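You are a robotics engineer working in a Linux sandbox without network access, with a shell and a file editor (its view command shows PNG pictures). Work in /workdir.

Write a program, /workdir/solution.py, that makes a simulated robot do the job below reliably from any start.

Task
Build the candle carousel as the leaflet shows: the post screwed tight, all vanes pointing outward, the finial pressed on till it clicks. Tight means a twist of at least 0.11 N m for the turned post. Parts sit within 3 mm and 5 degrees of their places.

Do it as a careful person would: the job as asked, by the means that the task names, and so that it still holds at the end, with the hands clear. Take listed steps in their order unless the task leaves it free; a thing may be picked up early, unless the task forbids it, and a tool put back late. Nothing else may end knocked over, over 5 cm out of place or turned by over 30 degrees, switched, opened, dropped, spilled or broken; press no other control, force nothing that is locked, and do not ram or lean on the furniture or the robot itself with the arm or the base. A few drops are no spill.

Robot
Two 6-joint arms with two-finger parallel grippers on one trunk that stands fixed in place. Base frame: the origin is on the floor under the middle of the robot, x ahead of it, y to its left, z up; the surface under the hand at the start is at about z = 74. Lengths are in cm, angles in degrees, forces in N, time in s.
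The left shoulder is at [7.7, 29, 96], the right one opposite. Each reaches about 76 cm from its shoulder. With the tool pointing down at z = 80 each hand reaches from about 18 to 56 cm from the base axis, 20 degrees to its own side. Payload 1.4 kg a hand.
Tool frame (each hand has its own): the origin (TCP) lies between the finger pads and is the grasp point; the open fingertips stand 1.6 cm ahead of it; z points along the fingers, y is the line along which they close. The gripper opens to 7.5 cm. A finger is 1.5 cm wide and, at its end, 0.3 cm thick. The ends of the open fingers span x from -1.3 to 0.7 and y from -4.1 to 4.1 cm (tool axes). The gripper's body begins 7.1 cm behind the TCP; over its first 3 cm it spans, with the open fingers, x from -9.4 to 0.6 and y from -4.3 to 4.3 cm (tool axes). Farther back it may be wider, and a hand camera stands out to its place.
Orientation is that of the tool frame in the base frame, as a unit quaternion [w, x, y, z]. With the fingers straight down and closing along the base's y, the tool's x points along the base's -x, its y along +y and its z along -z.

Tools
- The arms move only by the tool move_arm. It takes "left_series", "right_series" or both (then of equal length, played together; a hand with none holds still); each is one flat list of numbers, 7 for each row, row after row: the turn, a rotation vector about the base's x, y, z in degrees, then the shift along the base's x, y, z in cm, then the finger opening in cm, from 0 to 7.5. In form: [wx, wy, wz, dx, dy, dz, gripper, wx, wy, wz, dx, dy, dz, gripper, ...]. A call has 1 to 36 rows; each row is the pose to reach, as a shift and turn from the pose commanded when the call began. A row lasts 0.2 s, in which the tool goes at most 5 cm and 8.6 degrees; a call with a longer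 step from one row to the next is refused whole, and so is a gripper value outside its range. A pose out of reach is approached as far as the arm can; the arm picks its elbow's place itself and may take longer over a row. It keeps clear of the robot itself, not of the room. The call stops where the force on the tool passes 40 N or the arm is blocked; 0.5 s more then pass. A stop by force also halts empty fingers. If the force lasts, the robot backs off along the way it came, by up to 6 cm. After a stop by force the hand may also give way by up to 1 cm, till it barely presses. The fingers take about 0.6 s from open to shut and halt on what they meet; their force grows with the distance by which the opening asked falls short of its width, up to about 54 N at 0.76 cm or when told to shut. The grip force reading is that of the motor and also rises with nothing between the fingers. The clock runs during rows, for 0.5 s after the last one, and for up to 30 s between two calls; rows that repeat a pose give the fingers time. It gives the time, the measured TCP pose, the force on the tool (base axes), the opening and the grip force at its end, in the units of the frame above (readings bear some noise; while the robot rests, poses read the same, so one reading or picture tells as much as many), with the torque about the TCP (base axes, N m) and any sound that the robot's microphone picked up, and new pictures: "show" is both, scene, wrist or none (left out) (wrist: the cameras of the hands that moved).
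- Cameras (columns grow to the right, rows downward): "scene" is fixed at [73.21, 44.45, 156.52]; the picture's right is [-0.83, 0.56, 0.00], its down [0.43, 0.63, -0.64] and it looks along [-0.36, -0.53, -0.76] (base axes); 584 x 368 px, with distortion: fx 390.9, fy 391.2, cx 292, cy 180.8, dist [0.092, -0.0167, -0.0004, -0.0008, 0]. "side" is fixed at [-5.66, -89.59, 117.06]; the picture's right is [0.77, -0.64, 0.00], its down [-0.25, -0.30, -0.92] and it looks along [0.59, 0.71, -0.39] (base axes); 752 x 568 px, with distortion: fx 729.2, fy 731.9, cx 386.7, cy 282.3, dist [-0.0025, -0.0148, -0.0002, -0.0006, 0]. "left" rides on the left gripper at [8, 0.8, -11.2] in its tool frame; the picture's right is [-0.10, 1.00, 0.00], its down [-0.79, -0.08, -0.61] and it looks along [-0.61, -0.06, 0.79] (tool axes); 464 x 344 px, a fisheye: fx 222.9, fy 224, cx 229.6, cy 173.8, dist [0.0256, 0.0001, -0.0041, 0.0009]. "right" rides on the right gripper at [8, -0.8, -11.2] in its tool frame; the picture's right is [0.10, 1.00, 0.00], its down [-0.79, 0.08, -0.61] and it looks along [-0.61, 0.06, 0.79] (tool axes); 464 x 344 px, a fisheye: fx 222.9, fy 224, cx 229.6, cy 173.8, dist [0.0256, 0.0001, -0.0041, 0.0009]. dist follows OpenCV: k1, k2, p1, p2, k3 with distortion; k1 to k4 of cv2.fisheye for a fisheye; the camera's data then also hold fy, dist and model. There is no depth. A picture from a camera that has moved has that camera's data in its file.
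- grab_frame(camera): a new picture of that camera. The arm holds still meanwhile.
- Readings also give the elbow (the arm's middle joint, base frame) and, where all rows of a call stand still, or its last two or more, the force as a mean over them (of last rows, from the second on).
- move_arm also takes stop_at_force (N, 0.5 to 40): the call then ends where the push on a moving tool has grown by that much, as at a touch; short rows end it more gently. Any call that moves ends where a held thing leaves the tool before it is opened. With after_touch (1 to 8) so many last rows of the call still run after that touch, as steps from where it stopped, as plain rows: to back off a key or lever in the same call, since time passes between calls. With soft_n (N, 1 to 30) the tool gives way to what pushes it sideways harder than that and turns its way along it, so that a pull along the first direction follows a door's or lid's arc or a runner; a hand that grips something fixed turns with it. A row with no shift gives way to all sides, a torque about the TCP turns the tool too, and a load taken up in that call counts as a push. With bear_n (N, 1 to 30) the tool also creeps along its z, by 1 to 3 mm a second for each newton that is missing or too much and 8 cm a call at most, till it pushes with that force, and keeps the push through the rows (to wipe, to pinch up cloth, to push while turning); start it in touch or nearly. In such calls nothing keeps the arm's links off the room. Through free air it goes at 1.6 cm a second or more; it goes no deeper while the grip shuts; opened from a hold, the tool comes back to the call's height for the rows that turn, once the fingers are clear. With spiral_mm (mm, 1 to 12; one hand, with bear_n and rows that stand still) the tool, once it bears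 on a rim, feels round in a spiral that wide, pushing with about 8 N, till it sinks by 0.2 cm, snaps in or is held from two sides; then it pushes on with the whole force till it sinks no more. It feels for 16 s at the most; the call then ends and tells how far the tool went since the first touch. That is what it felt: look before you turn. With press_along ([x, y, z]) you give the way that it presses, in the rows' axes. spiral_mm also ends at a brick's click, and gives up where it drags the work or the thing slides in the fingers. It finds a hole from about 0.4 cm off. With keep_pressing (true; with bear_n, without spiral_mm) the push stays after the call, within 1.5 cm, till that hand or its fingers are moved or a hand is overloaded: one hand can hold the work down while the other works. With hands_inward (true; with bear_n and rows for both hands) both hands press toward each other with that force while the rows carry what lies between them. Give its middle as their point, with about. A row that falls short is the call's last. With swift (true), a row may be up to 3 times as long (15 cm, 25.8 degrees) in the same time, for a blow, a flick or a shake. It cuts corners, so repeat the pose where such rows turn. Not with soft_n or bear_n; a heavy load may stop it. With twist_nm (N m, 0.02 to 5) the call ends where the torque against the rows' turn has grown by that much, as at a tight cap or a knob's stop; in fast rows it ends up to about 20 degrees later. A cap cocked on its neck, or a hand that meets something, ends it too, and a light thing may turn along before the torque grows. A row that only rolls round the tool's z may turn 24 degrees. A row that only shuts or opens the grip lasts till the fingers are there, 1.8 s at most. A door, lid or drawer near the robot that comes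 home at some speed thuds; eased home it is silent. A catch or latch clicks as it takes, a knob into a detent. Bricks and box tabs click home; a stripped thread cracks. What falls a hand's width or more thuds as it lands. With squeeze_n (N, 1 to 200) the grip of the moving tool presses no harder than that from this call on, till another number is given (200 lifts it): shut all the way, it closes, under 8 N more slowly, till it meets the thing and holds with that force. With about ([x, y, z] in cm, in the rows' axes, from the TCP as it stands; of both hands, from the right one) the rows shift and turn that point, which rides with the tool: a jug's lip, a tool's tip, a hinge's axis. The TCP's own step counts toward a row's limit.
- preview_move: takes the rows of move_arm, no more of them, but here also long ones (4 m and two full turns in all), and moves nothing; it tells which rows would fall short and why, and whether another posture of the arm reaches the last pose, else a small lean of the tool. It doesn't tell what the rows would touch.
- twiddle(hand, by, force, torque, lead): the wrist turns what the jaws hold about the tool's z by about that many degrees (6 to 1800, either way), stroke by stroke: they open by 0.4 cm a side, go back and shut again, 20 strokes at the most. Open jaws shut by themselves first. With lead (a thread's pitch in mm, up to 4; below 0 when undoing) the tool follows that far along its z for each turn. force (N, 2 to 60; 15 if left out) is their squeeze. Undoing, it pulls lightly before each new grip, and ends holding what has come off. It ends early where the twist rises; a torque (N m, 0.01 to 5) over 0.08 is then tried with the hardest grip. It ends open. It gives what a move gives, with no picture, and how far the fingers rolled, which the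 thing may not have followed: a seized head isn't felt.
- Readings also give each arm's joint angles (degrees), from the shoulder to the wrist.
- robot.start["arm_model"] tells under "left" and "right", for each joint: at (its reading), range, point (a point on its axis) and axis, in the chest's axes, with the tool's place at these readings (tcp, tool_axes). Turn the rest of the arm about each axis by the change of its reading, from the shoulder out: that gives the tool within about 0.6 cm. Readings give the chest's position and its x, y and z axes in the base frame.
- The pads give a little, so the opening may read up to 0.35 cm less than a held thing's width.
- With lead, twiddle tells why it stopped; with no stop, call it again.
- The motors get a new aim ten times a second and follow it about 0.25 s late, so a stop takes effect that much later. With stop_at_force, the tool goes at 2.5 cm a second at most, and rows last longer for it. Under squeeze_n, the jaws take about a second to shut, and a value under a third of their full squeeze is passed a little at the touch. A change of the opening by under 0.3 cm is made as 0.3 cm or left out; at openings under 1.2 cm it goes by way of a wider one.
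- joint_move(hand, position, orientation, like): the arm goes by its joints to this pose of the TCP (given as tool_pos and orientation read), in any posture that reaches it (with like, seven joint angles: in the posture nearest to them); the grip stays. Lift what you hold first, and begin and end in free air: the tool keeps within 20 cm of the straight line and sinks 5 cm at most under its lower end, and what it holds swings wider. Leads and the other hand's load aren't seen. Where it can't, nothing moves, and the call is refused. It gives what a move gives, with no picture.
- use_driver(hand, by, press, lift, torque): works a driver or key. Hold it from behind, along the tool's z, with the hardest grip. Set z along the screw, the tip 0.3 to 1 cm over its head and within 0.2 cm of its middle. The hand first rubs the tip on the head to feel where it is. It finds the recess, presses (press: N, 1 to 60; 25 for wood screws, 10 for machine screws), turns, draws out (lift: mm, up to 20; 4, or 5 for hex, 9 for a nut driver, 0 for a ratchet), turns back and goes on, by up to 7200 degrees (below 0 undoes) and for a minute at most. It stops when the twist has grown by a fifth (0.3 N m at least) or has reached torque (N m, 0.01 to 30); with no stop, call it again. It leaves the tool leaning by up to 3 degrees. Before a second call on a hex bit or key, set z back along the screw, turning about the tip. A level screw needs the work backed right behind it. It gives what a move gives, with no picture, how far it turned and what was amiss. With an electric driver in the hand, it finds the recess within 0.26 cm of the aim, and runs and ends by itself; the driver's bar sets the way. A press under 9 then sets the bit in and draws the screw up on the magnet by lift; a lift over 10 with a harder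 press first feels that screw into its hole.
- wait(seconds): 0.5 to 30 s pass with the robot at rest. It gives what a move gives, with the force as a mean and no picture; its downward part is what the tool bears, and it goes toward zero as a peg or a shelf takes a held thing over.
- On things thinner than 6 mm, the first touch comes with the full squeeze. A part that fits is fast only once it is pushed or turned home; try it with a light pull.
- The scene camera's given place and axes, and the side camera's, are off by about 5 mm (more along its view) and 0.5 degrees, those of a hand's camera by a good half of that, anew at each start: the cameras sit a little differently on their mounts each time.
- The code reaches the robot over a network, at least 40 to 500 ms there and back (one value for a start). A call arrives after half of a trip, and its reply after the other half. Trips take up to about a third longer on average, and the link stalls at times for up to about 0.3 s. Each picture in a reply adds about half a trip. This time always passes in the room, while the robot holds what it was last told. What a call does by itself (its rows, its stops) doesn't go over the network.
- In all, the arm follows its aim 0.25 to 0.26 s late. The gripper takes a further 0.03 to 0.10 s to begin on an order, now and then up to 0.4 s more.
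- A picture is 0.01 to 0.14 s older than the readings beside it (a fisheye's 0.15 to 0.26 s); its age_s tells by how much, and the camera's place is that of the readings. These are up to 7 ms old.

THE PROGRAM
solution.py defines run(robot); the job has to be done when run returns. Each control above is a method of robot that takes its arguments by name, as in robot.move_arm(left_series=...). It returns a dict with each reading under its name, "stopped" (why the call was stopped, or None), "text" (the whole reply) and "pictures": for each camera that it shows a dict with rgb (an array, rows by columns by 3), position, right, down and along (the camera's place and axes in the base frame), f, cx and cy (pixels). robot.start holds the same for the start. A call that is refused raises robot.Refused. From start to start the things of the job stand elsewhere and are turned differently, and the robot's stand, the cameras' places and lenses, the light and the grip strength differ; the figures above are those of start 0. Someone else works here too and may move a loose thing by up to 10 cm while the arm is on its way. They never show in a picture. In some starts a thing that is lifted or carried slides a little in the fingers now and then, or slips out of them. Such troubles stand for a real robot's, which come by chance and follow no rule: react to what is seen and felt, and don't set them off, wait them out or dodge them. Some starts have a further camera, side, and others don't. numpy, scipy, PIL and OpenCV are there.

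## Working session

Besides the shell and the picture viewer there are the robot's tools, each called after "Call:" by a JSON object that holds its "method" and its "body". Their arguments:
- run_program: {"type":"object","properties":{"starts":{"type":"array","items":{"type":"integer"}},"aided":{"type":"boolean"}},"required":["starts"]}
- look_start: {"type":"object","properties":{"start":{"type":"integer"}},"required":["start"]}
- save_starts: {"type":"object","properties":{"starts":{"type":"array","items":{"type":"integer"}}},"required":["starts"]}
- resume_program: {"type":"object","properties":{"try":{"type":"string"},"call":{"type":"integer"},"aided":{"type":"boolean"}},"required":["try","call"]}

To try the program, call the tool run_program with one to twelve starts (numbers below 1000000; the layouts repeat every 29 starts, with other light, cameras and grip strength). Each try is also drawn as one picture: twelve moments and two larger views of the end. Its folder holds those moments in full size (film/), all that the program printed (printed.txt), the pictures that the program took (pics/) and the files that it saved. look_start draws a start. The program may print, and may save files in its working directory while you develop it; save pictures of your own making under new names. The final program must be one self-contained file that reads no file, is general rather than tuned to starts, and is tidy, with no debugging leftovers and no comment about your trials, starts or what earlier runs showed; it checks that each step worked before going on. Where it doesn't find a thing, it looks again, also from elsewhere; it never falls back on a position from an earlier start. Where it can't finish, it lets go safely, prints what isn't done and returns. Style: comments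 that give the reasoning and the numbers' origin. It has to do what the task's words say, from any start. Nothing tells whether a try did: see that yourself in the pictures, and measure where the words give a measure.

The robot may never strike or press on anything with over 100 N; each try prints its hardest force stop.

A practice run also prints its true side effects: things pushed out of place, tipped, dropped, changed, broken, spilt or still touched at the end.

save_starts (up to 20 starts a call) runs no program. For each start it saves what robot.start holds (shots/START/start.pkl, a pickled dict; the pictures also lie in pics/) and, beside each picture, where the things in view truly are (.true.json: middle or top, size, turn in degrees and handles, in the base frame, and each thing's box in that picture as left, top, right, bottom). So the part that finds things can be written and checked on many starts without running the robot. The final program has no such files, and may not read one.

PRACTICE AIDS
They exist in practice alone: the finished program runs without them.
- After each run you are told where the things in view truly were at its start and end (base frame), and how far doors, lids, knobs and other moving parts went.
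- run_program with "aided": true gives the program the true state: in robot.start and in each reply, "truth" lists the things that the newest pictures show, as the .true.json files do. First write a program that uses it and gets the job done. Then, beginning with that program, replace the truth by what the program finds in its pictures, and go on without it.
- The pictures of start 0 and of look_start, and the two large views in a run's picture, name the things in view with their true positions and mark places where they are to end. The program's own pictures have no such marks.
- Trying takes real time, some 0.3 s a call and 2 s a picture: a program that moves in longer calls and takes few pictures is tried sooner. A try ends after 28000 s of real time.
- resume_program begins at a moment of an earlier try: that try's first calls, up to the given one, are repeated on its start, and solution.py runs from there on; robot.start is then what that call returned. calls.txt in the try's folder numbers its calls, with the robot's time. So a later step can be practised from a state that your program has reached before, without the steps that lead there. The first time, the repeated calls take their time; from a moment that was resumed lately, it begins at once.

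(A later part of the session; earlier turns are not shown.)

Call:
{"method": "run_program", "body": {"starts": [0], "aided": true}}

```text
start 0: the program ran to its end; ended at 26 s after 11 calls; force stops 0; side effects: none; picture: runs/010_start0/film.png
truly, at the start (base frame, cm): round carousel base middle [52.4, -12.8, 75.5], turned -4.0 degrees; brass candle socket middle [62.7, 5.5, 75.6], turned 167.0 degrees; small red taper middle [45.4, 28.8, 78.0], turned -90.0 degrees; brass candle socket middle [30.1, -2.5, 75.6], turned 57.0 degrees; small red taper middle [45.4, 21.6, 78.0], turned -90.0 degrees; brass candle socket middle [40.7, 13.4, 75.6], turned -101.0 degrees; small red taper middle [45.4, 14.4, 78.0], turned -90.0 degrees; brass candle socket middle [30.1, -10.2, 75.6], turned 79.0 degrees; small red taper middle [45.4, 7.2, 78.0], turned -90.0 degrees; vane hub middle [53.3, -29.1, 76.4], turned -92.0 degrees; wooden vane middle [34.6, -17.0, 75.3], turned 81.0 degrees; wooden vane middle [33.6, -53.1, 75.8], turned -33.0 degrees; wooden vane middle [45.7, -45.8, 75.3], turned 100.0 degrees; wooden vane middle [29.6, -32.0, 75.3], turned -76.0 degrees; wooden vane middle [58.4, -42.2, 75.3], turned -62.0 degrees; wooden vane middle [54.3, -58.1, 75.3], turned 164.0 degrees
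truly, at the end (base frame, cm): round carousel base middle [52.4, -12.8, 75.5], turned -4.0 degrees; brass candle socket middle [62.7, 5.5, 75.6], turned 167.0 degrees; small red taper middle [45.4, 28.8, 78.0], turned -90.0 degrees; brass candle socket middle [30.1, -2.5, 75.6], turned 57.0 degrees; small red taper middle [45.4, 21.6, 78.0], turned -90.0 degrees; brass candle socket middle [40.7, 13.4, 75.6], turned -101.0 degrees; small red taper middle [45.4, 14.4, 78.0], turned -90.0 degrees; brass candle socket middle [30.1, -10.2, 75.6], turned 79.0 degrees; small red taper middle [45.4, 7.2, 78.0], turned -90.0 degrees; vane hub middle [53.3, -29.1, 76.4], turned -92.0 degrees; wooden vane middle [34.6, -17.0, 75.3], turned 81.0 degrees; wooden vane middle [33.6, -53.1, 75.8], turned -33.0 degrees; wooden vane middle [45.7, -45.8, 75.3], turned 100.0 degrees; wooden vane middle [29.6, -32.0, 75.3], turned -76.0 degrees; wooden vane middle [58.4, -42.2, 75.3], turned -62.0 degrees; wooden vane middle [54.3, -58.1, 75.3], turned 164.0 degrees
FAILED the left arm fell short of its goal [array([-46.41,  22.87,  93.08,  65.94,  58.14,  -4.96]), array([ 31.27,   6.07, 115.19,  46.27, 105.74,  32.7 ])]
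t 15 1 11
```

```bash
cd /workdir && wc -l src/*.py dev/*.py && cat build.sh
```

```text
  178 src/10_geometry.py
  127 src/20_kinematics.py
  115 src/30_arm.py
  141 src/40_shapes.py
  245 src/50_vision.py
  221 src/60_cell.py
   95 src/70_survey.py
   35 dev/common.py
   31 dev/servo.py
    7 dev/survey.py
 1195 total
#!/bin/bash
# usage: build.sh [devfile]  -> core.py (all of src), solution.py (core + devfile)
cd /workdir; cat src/*.py > core.py; cp core.py solution.py
if [ -n "$1" ]; then cat dev/common.py >> solution.py; cat dev/$1.py >> solution.py; fi
python3 -c "import ast;ast.parse(open('solution.py').read())"
cat core.py dev/common.py > lab.py
```

```bash
cd /workdir && cat src/10_geometry.py src/20_kinematics.py src/30_arm.py
```

```text
import cv2
import numpy as np
from scipy import ndimage
from scipy.sparse.csgraph import dijkstra
from scipy.spatial import ConvexHull
from scipy.spatial.distance import cdist
from scipy.spatial.transform import Rotation

TABLE = 74.0    # height of the bench, from the task; the calibration refers the arms to it
X, Y, Z = range(3)
UP = np.array([0.0, 0.0, 1.0])


class Failed(Exception):
    """A step did not work; the caller looks again and retries, or gives up."""


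# ---------------------------------------------------------------------------------------------
# Poses: 4 x 4 matrices, in cm and degrees. Most helpers take whole stacks of them.
# ---------------------------------------------------------------------------------------------

def norm(v):
    return np.sqrt((v * v).sum(-1))


def unit(v):
    v = np.asarray(v, float)
    return v / (norm(v)[..., None] + 1e-12)


def shift(x=0.0, y=0.0, z=0.0):
    T = np.zeros(np.broadcast(x, y, z).shape + (4, 4)) + np.eye(4)
    T[..., 0, 3], T[..., 1, 3], T[..., 2, 3] = x, y, z
    return T


def turn(axis, degrees):
    a = np.radians(degrees)
    T = np.zeros(np.shape(a) + (4, 4)) + np.eye(4)
    i, j = (axis + 1) % 3, (axis + 2) % 3
    T[..., i, i] = T[..., j, j] = np.cos(a)
    T[..., j, i], T[..., i, j] = np.sin(a), -np.sin(a)
    return T


def frame(x, z, origin):
    """The pose with this z axis, and its x axis as near to x as can be."""
    z = unit(z)
    y = unit(np.cross(z, x))
    T = shift(*np.moveaxis(origin + 0 * y, -1, 0))
    T[..., :3, 0], T[..., :3, 1], T[..., :3, 2] = np.cross(y, z), y, z
    return T


def inverse(T):
    out = np.zeros(T.shape) + np.eye(4)
    out[..., :3, :3] = np.swapaxes(T[..., :3, :3], -1, -2)
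    out[..., :3, 3:] = -out[..., :3, :3] @ T[..., :3, 3:]
    return out


def moved(T, points):
    return points @ np.swapaxes(T[..., :3, :3], -1, -2) + T[..., None, :3, 3]


def motion(step):
    """Six numbers (rotation vector in degrees, shift) as a pose."""
    step = np.asarray(step, float)
    T = shift(step[..., 3], step[..., 4], step[..., 5])
    T[..., :3, :3] = Rotation.from_rotvec(np.radians(step[..., :3])).as_matrix()
    return T


def numbers(T):
    """The inverse of motion()."""
    return np.concatenate([np.degrees(Rotation.from_matrix(T[..., :3, :3]).as_rotvec()), T[..., :3, 3]], -1)


def between(A, B, count):
    """Poses on the straight way from A to B, without A."""
    return A @ motion(np.linspace(0, 1, count + 1)[1:, None] * numbers(inverse(A) @ B))


def angle(a, b):
    return np.degrees(np.arccos(np.clip((unit(a) * unit(b)).sum(-1), -1, 1)))


def grid(*axes):
    """All combinations of the given values, one flat array for each."""
    return [a.ravel() for a in np.meshgrid(*axes, indexing="ij")]


# ---------------------------------------------------------------------------------------------
# Convex solids. They answer two questions: what would touch, and what hides what.
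# ---------------------------------------------------------------------------------------------

class Solids:
    SIDES = 18      # enough for a 16-sided drum with its two ends

    def __init__(self, planes, balls):
        self.planes, self.balls = planes, balls     # n.p <= d for each plane; bounding spheres

    @classmethod
    def around(cls, *clouds):
        """One convex hull for each cloud of corner points."""
        planes, balls = np.zeros((len(clouds), cls.SIDES, 4)), np.zeros((len(clouds), 4))
        for k, cloud in enumerate(clouds):
            cloud = np.asarray(cloud, float)
            faces = ConvexHull(cloud).equations[:, :3]
            faces = faces[np.triu(faces @ faces.T > 0.9999, 1).sum(0) == 0]
            # Spare planes box the hull in, which keeps distances honest beyond sharp edges.
            normals = np.resize(np.vstack([faces, np.eye(3), -np.eye(3)]), (cls.SIDES, 3))
            planes[k] = np.c_[normals, (normals @ cloud.T).max(1)]
            middle = (cloud.min(0) + cloud.max(0)) / 2
            balls[k] = np.r_[middle, norm(cloud - middle).max()]
        return cls(planes, balls)

    @classmethod
    def join(cls, many):
        many = [cls.around()] + list(many)
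        return cls(np.concatenate([s.planes for s in many]), np.concatenate([s.balls for s in many]))

    def at(self, T):
        normals = self.planes[..., :3] @ T[:3, :3].T
        planes = np.concatenate([normals, (self.planes[..., 3] + normals @ T[:3, 3])[..., None]], -1)
        return Solids(planes, np.c_[moved(T, self.balls[:, :3]), self.balls[:, 3]])

    def clearance(self, balls, reach=3.0):
        """Least distance, up to reach, for each set of spheres (..., n, 4)."""
        flat = balls.reshape(-1, 4)
        out = np.full(len(flat), reach)
        for at in range(0, len(flat), 4000):
            part = flat[at:at + 4000]
            i, j = np.nonzero(cdist(part[:, :3], self.balls[:, :3]) < part[:, 3:] + self.balls[:, 3] + reach)
            planes = self.planes[j]
            depth = ((planes[..., :3] @ part[i, :3, None])[..., 0] - planes[..., 3]).max(1)
            np.minimum.at(out, at + i, depth - part[i, 3])
        return out.reshape(balls.shape[:-1]).min(-1)

    def hide(self, points, eye):
        """Which points have a solid between them and the eye."""
        to_ball, to_point = self.balls[:, :3] - eye, points - eye
        along = unit(to_point) @ to_ball.T
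        i, j = np.nonzero(((to_ball ** 2).sum(1) - np.maximum(along, 0) ** 2 < self.balls[:, 3] ** 2)
                          & (along - self.balls[:, 3] < norm(to_point)[:, None]))
        planes = self.planes[j]
        a = (planes[..., :3] @ points[i, :, None])[..., 0] - planes[..., 3] + 0.03
        b = (self.planes[..., :3] @ eye - self.planes[..., 3] + 0.03)[j]
        cut = a / np.where(a == b, 1e-9, a - b)
        enters = np.where(a > 0, np.where(b > 0, 2, cut), 0).max(1)
        leaves = np.where((a <= 0) & (b > 0), cut, 1).min(1)
        out = np.zeros(len(points), bool)
        out[i[enters < leaves]] = True
        return out


def box(xs, ys, zs):
    return np.stack(grid(xs, ys, zs), -1).astype(float)


def circle(radius, z, count=16, phase=0.0):
    a = (np.arange(count) + phase) * 2 * np.pi / count
    return np.c_[radius * np.cos(a), radius * np.sin(a), np.full(count, z)]


def drum(radius, z0, z1):
    return np.vstack([circle(radius, z0), circle(radius, z1)])


def spheres(points, radius=0.0):
    points = np.asarray(points, float)
    return np.c_[points, np.full(len(points), radius)]


def carried(T, balls):
    """Spheres moved by a pose or by a stack of poses."""
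    points = moved(T, balls[:, :3])
    return np.concatenate([points, np.broadcast_to(balls[:, 3:], points.shape[:-1] + (1,))], -1)


# ---------------------------------------------------------------------------------------------
# The arms' build. Link lengths and joint ranges are those of robot.start["arm_model"].
# ---------------------------------------------------------------------------------------------

SIDES = {"left": 1, "right": -1}
UPPER_ARM, FOREARM, WRIST_LINK, HAND = 26.4, (24.5, 0.0, 6.0), 7.4, (16.63, 0.0, -4.4)
JOINT_RANGE = np.array([[-148, -88, 2, -88, 2, -118], [173, 118, 175, 88, 178, 118]], float)
# The range that is planned in: room is left for the servo's offsets, and the wrist keeps away
# from its stretched ends, where the tool pose no longer tells the joints apart.
PLAN_RANGE = np.array([[-80, -35, 8, -82, 14, -110], [95, 105, 160, 82, 166, 110]], float)


def links(side, q):
    """The frames of the five links and of the tool, for joint angles (..., 6)."""
    out = [shift(6, 30 * side, 96) @ turn(Z, -side * q[..., 0])]
    out.append(out[-1] @ shift(x=2) @ turn(Y, q[..., 1]))
    out.append(out[-1] @ shift(z=UPPER_ARM) @ turn(Y, q[..., 2] - 90))
    out.append(out[-1] @ shift(*FOREARM) @ turn(Y, q[..., 3]))
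    out.append(out[-1] @ shift(x=WRIST_LINK) @ turn(Z, side * (q[..., 4] - 90)))
    out.append(out[-1] @ turn(X, -side * q[..., 5]) @ (shift(*HAND) @ turn(Y, 90)))
    return out


def joints_for(side, T):
    """Joint angles for tool poses, elbow up; NaN where a pose is too far."""
    wrist = T[..., :3, 3] - HAND[0] * T[..., :3, 2] + HAND[2] * T[..., :3, 0] - [6, 30 * side, 96]
    swing = np.arctan2(wrist[..., 1], wrist[..., 0])
    M = turn(Z, -np.degrees(swing)) @ T @ turn(Y, -90)
    pitch = np.arctan2(-M[..., 2, 0], M[..., 0, 0])
    out = np.hypot(wrist[..., 0], wrist[..., 1]) - 2 - WRIST_LINK * np.cos(pitch)
    up = wrist[..., 2] + WRIST_LINK * np.sin(pitch)
    span = np.hypot(out, up)
    cosine = (UPPER_ARM ** 2 + span ** 2 - np.dot(FOREARM, FOREARM)) / (2 * UPPER_ARM * span)
    upper = np.arctan2(up, out) + np.arccos(np.where(np.abs(cosine) < 1, cosine, np.nan))
    fore = np.arctan2(FOREARM[2], FOREARM[0]) - np.arctan2(up - UPPER_ARM * np.sin(upper),
                                                           out - UPPER_ARM * np.cos(upper))
    return np.degrees(np.stack([-side * swing, np.pi / 2 - upper, fore + upper,
                                (pitch - fore + np.pi) % (2 * np.pi) - np.pi,
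                                np.pi / 2 + side * np.arcsin(np.clip(M[..., 1, 0], -1, 1)),
                                -side * np.arctan2(-M[..., 1, 2], M[..., 1, 1])], -1))


def joint_axes(side, q):
    """A point on each joint's axis, and the axis' direction; both (..., 6, 3)."""
    F = links(side, q)
    points = [f[..., :3, 3] for f in F[:5]] + [F[4][..., :3, 3]]
    axes = [-side * F[0][..., :3, 2]] + [f[..., :3, 1] for f in F[1:4]]
    axes += [side * F[4][..., :3, 2], -side * F[4][..., :3, 0]]
    return np.stack(points, -2), np.stack(axes, -2)


def weight_torques(side, q):
    """About what the arm's own weight asks of each joint, in N m. Light arms bend under it."""
    F = links(side, q)
    points, axes = joint_axes(side, q)
    out = np.zeros(np.shape(q))
    for link, newtons, centre in ((1, 14.4, (0, 0, 13)), (2, 9.6, (12, 0, 5.4)), (3, 8.5, (6.3, 0, 0.3)),
                                  (4, 5.4, (7.5, 0, 0))):
        lever = (F[link] @ np.r_[centre, 1])[..., None, :3] - points
        torque = newtons * (lever[..., 0] * axes[..., 1] - lever[..., 1] * axes[..., 0]) / 100
        out[..., :link + 1] += torque[..., :link + 1]
    return out


def spare_range(q):
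    """Degrees left to the nearest end of the planned range; below 0 for a pose out of reach."""
    return np.nan_to_num(np.minimum(q - PLAN_RANGE[0], PLAN_RANGE[1] - q).min(-1), nan=-99.0)


def read_pose(reply, name):
    w, x, y, z = reply[name + "_orientation"]
    T = shift(*reply[name + "_tool_pos"])
    T[:3, :3] = Rotation.from_quat([x, y, z, w]).as_matrix()
    return T


# A finger in cross sections: (z, its back's x, its thickness), measured in the hand cameras'
# pictures and rounded up to the task's figures. Its front is straight, at x = FINGER_FRONT.
FINGER = ((1.55, -0.7, 0.3), (0.23, -1.85, 0.45), (-1.27, -2.8, 0.7), (-3.2, -4.6, 1.5), (-5.6, -9.0, 2.5))
FINGER_FRONT = 0.65


def finger_clouds():
    """Corner points of the +y finger's convex pieces, its pad at y = 0."""
    ring = [box((back, FINGER_FRONT), (0, thick), (z,)) for z, back, thick in FINGER]
    return [np.vstack(pair) for pair in zip(ring, ring[1:])]


def finger_points():
    """Points on the +y finger's skin, densest at the tip."""
    z, back, thick = np.array(FINGER[::-1]).T
    return np.vstack([box(np.linspace(np.interp(at, z, back), FINGER_FRONT, across),
                          (0, np.interp(at, z, thick)), (at,))
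                      for at, across in ((1.55, 3), (0.9, 4), (0.23, 4), (-0.6, 4), (-1.5, 4), (-2.6, 4),
                                         (-4.0, 4), (-5.6, 4))])


FINGER_SOLIDS, FINGER_POINTS = Solids.around(*finger_clouds()), spheres(finger_points())
MIRROR = np.diag([1.0, -1.0, 1.0, 1.0])
# The gripper's body, its motor and the camera's boom (tool frame), as solids and as spheres.
BODY_SOLIDS = Solids.around(box((-9.6, 0.9), (-5.2, 5.2), (-10.2, -5.6)), drum(3.6, -17, -10) + [-4.4, 0, 0])
CAMERA_SOLIDS = Solids.around(box((6.2, 9.9), (-2.3, 2.3), (-13.2, -9.6)), box((-1, 7), (-1.3, 1.3), (-13, -10.4)))
BODY_SPHERES = np.vstack([spheres(box((-8.2, -5.7, -3.1, -0.5), (-3.9, -1.3, 1.3, 3.9), (-7.2, -9.2)), 1.7),
                          spheres(box((-4.4,), (0,), (-11.5, -14, -16.6)), 4.0),
                          spheres(box((1, 2.8, 4.6), (0,), (-11.7,)), 1.3), [[8.1, 0, -11.4, 2.4]]])
# Upper arm, forearm and the link to the wrist, each in its own frame.
LINK_SOLIDS = {1: Solids.around(box((-4, 4), (-5, 5), (0, 30.5))),
               2: Solids.around(box((-3.5, 27.5), (-4.5, 4.5), (1.5, 9.5))),
               3: Solids.around(box((0, 10.5), (-3.8, 3.8), (-3.5, 7.5)))}
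LINK_SPHERES = {1: spheres(box((0,), (0,), (20, 26.4)), 5.0),
                2: spheres(box((3, 8.5, 14, 19.5, 24.5), (0,), (6,)), 4.4),
                3: spheres([(3, 0, 2), (7.4, 0, 4.5)], 4.0)}
# The robot's slab, its mast and the two shoulders.
TRUNK = Solids.around(box((-15, 17.5), (-43, 43), (70, 86)), drum(4, 86, 170) + [-2, 0, 0],
                      drum(7, 86, 101) + [6, 30, 0], drum(7, 86, 101) + [6, -30, 0])


def hand_solids(gap, camera=True):
    finger = FINGER_SOLIDS.at(shift(y=gap / 2))
    return Solids.join([finger, finger.at(MIRROR), BODY_SOLIDS] + [CAMERA_SOLIDS] * camera)


def hand_spheres(gap):
    finger = FINGER_POINTS + [0, gap / 2, 0, 0]
    return np.vstack([finger, finger * [1, -1, 1, 1], BODY_SPHERES])


# ---------------------------------------------------------------------------------------------
# One arm: where it truly is, and how to bring it somewhere in spite of its soft, sticky joints.
# ---------------------------------------------------------------------------------------------

# What lies between the motors' readings and the camera, fitted anew at each start: the stand's
# tilt and place, the joints' zeros, their bend per N m, the camera's seat, and the gears' play.
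STAND, ZERO, BEND, SEAT, PLAY = (slice(6 * k, 6 * k + 6) for k in range(5))
USUAL_ERRORS = np.r_[np.zeros(12), 0, 0.02, 0.05, 0.6, 0.5, 0, np.zeros(6), -0.15, -0.06, -0.04, -0.12, -0.15, -0.11]
ERROR_SPREAD = np.r_[1.0, 1.2, 0.4, 0.4, 0.4, 0.5, 0.8, 1.2, 1.2, 2, 2, 3, 1e-3, 0.05, 0.08, 0.3, 0.3, 1e-3,
                     0.3, 0.3, 0.3, 0.25, 0.25, 0.4, np.full(6, 0.05)]
# A moving joint trails its aim by about so many degrees (friction over stiffness).
FRICTION = np.array([0.48, 1.6, 1.05, 1.0, 0.9, 0.7])
STIFFNESS = np.radians([80, 80, 80, 10, 10, 10])    # N m per degree
ROW_CM, ROW_DEGREES, ROWS = 4.8, 8.2, 36            # just inside move_arm's limits


class Arm:
    def __init__(self, name, start):
        self.name, self.side = name, SIDES[name]
        self.errors = USUAL_ERRORS.copy()
        self.mount = inverse(read_pose(start, name)) @ picture_pose(start["pictures"][name])
        self.play = np.zeros(6)
        self.take(start)
        self.aim = self.read.copy()                     # the commanded pose, as joint angles
        self.lead = np.array([-FRICTION, FRICTION])     # aim less reading while moving down, up
        self.grip = self.gap                            # the commanded opening
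        self.fix = np.eye(4)                            # what the last look nearby adds to the model
        self.held = None
        self.astray = False                             # whether the commanded pose is in doubt

    def take(self, reply):
        self.read = joints_for(self.side, read_pose(reply, self.name))
        self.gap = reply[self.name + "_finger_gap"]

    def bent(self, q, play, errors):
        return errors[..., ZERO] + errors[..., BEND] * weight_torques(self.side, q) + errors[..., PLAY] * play

    def stand(self, errors):
        return shift(6, 30 * self.side, 96) @ motion(errors[..., STAND]) @ shift(-6, -30 * self.side, -96)

    def camera_for(self, read, play, errors):
        tool = self.stand(errors) @ links(self.side, read + self.bent(read, play, errors))[-1]
        return tool @ self.mount @ motion(errors[..., SEAT])

    @property
    def camera(self):
        """The camera's pose in the tool frame."""
        return self.mount @ motion(self.errors[SEAT])

    @property
    def joints(self):
        """The true joint angles. All planning is done in these."""
        return self.read + self.bent(self.read, self.play, self.errors)

    @property
    def pose(self):
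        return self.frames(self.joints)[-1]

    def frames(self, joints):
        stand = self.fix @ self.stand(self.errors)
        return [stand @ F for F in links(self.side, joints)]

    def solve(self, T):
        return joints_for(self.side, inverse(self.fix @ self.stand(self.errors)) @ T)

    def spheres(self, joints, gap=None, load=None):
        """The arm at these joint angles, with a load (spheres in the tool frame), as spheres."""
        F = self.frames(joints)
        hand = [hand_spheres(self.gap if gap is None else gap)] + ([] if load is None else [load])
        return np.concatenate([carried(F[-1], np.vstack(hand))]
                              + [carried(F[k], LINK_SPHERES[k]) for k in LINK_SPHERES], -2)

    def solids(self, joints=None, gap=None, camera=True):
        F = self.frames(self.joints if joints is None else joints)
        return Solids.join([hand_solids(self.gap if gap is None else gap, camera).at(F[-1])]
                           + [solids.at(F[k]) for k, solids in LINK_SOLIDS.items()])

    def rows(self, aims):
        """Tool poses for these aims, with as many more between them as the row limits ask."""
        aims = np.vstack([self.aim, aims])
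        while True:
            T = links(self.side, aims)[-1]
            step = numbers(inverse(T[:-1]) @ T[1:])
            long = np.flatnonzero((norm(step[:, :3]) > ROW_DEGREES) | (norm(step[:, 3:]) > ROW_CM))
            if not len(long):
                return aims[1:]
            aims = np.insert(aims, long + 1, (aims[long] + aims[long + 1]) / 2, axis=0)

    def series(self, aims):
        T, now = links(self.side, aims)[-1], links(self.side, self.aim)[-1]
        rows = np.c_[numbers(T @ inverse(now))[:, :3], T[:, :3, 3] - now[:3, 3], np.full(len(T), self.grip)]
        return {self.name + "_series": rows.ravel().tolist()}

    def aims_for(self, path):
        """Aims that lead each joint by its friction, in whichever way it has to move.

        Also returns the way (-1, 0, 1) in which each joint moves last, and how far it runs so."""
        aims, way, run = [], np.zeros(6), np.zeros(6)
        at, idle = self.joints, self.aim - self.read
        for joints in path:
            step = np.where(np.abs(joints - at) > 0.02, joints - at, 0)
            run = np.where(step * way < 0, 0, run) + np.abs(step)
            way, at = np.where(step != 0, np.sign(step), way), at + step
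            lead = np.where(way > 0, self.lead[1], self.lead[0])
            # A joint that stuck at its last try needs that lead and more to break away.
            lead = np.where((way * (idle - lead) > 0) & (way * (idle - lead) < 0.6) & (run < 0.5), idle, lead)
            bent = self.bent(at - self.errors[ZERO], np.where(way == 0, self.play, way), self.errors)
            aims.append(np.where(way == 0, self.aim, at - bent + lead))
        return np.array(aims), way, run


def picture_pose(picture):
    return frame(np.array(picture["right"], float), picture["along"], np.array(picture["position"], float))
```

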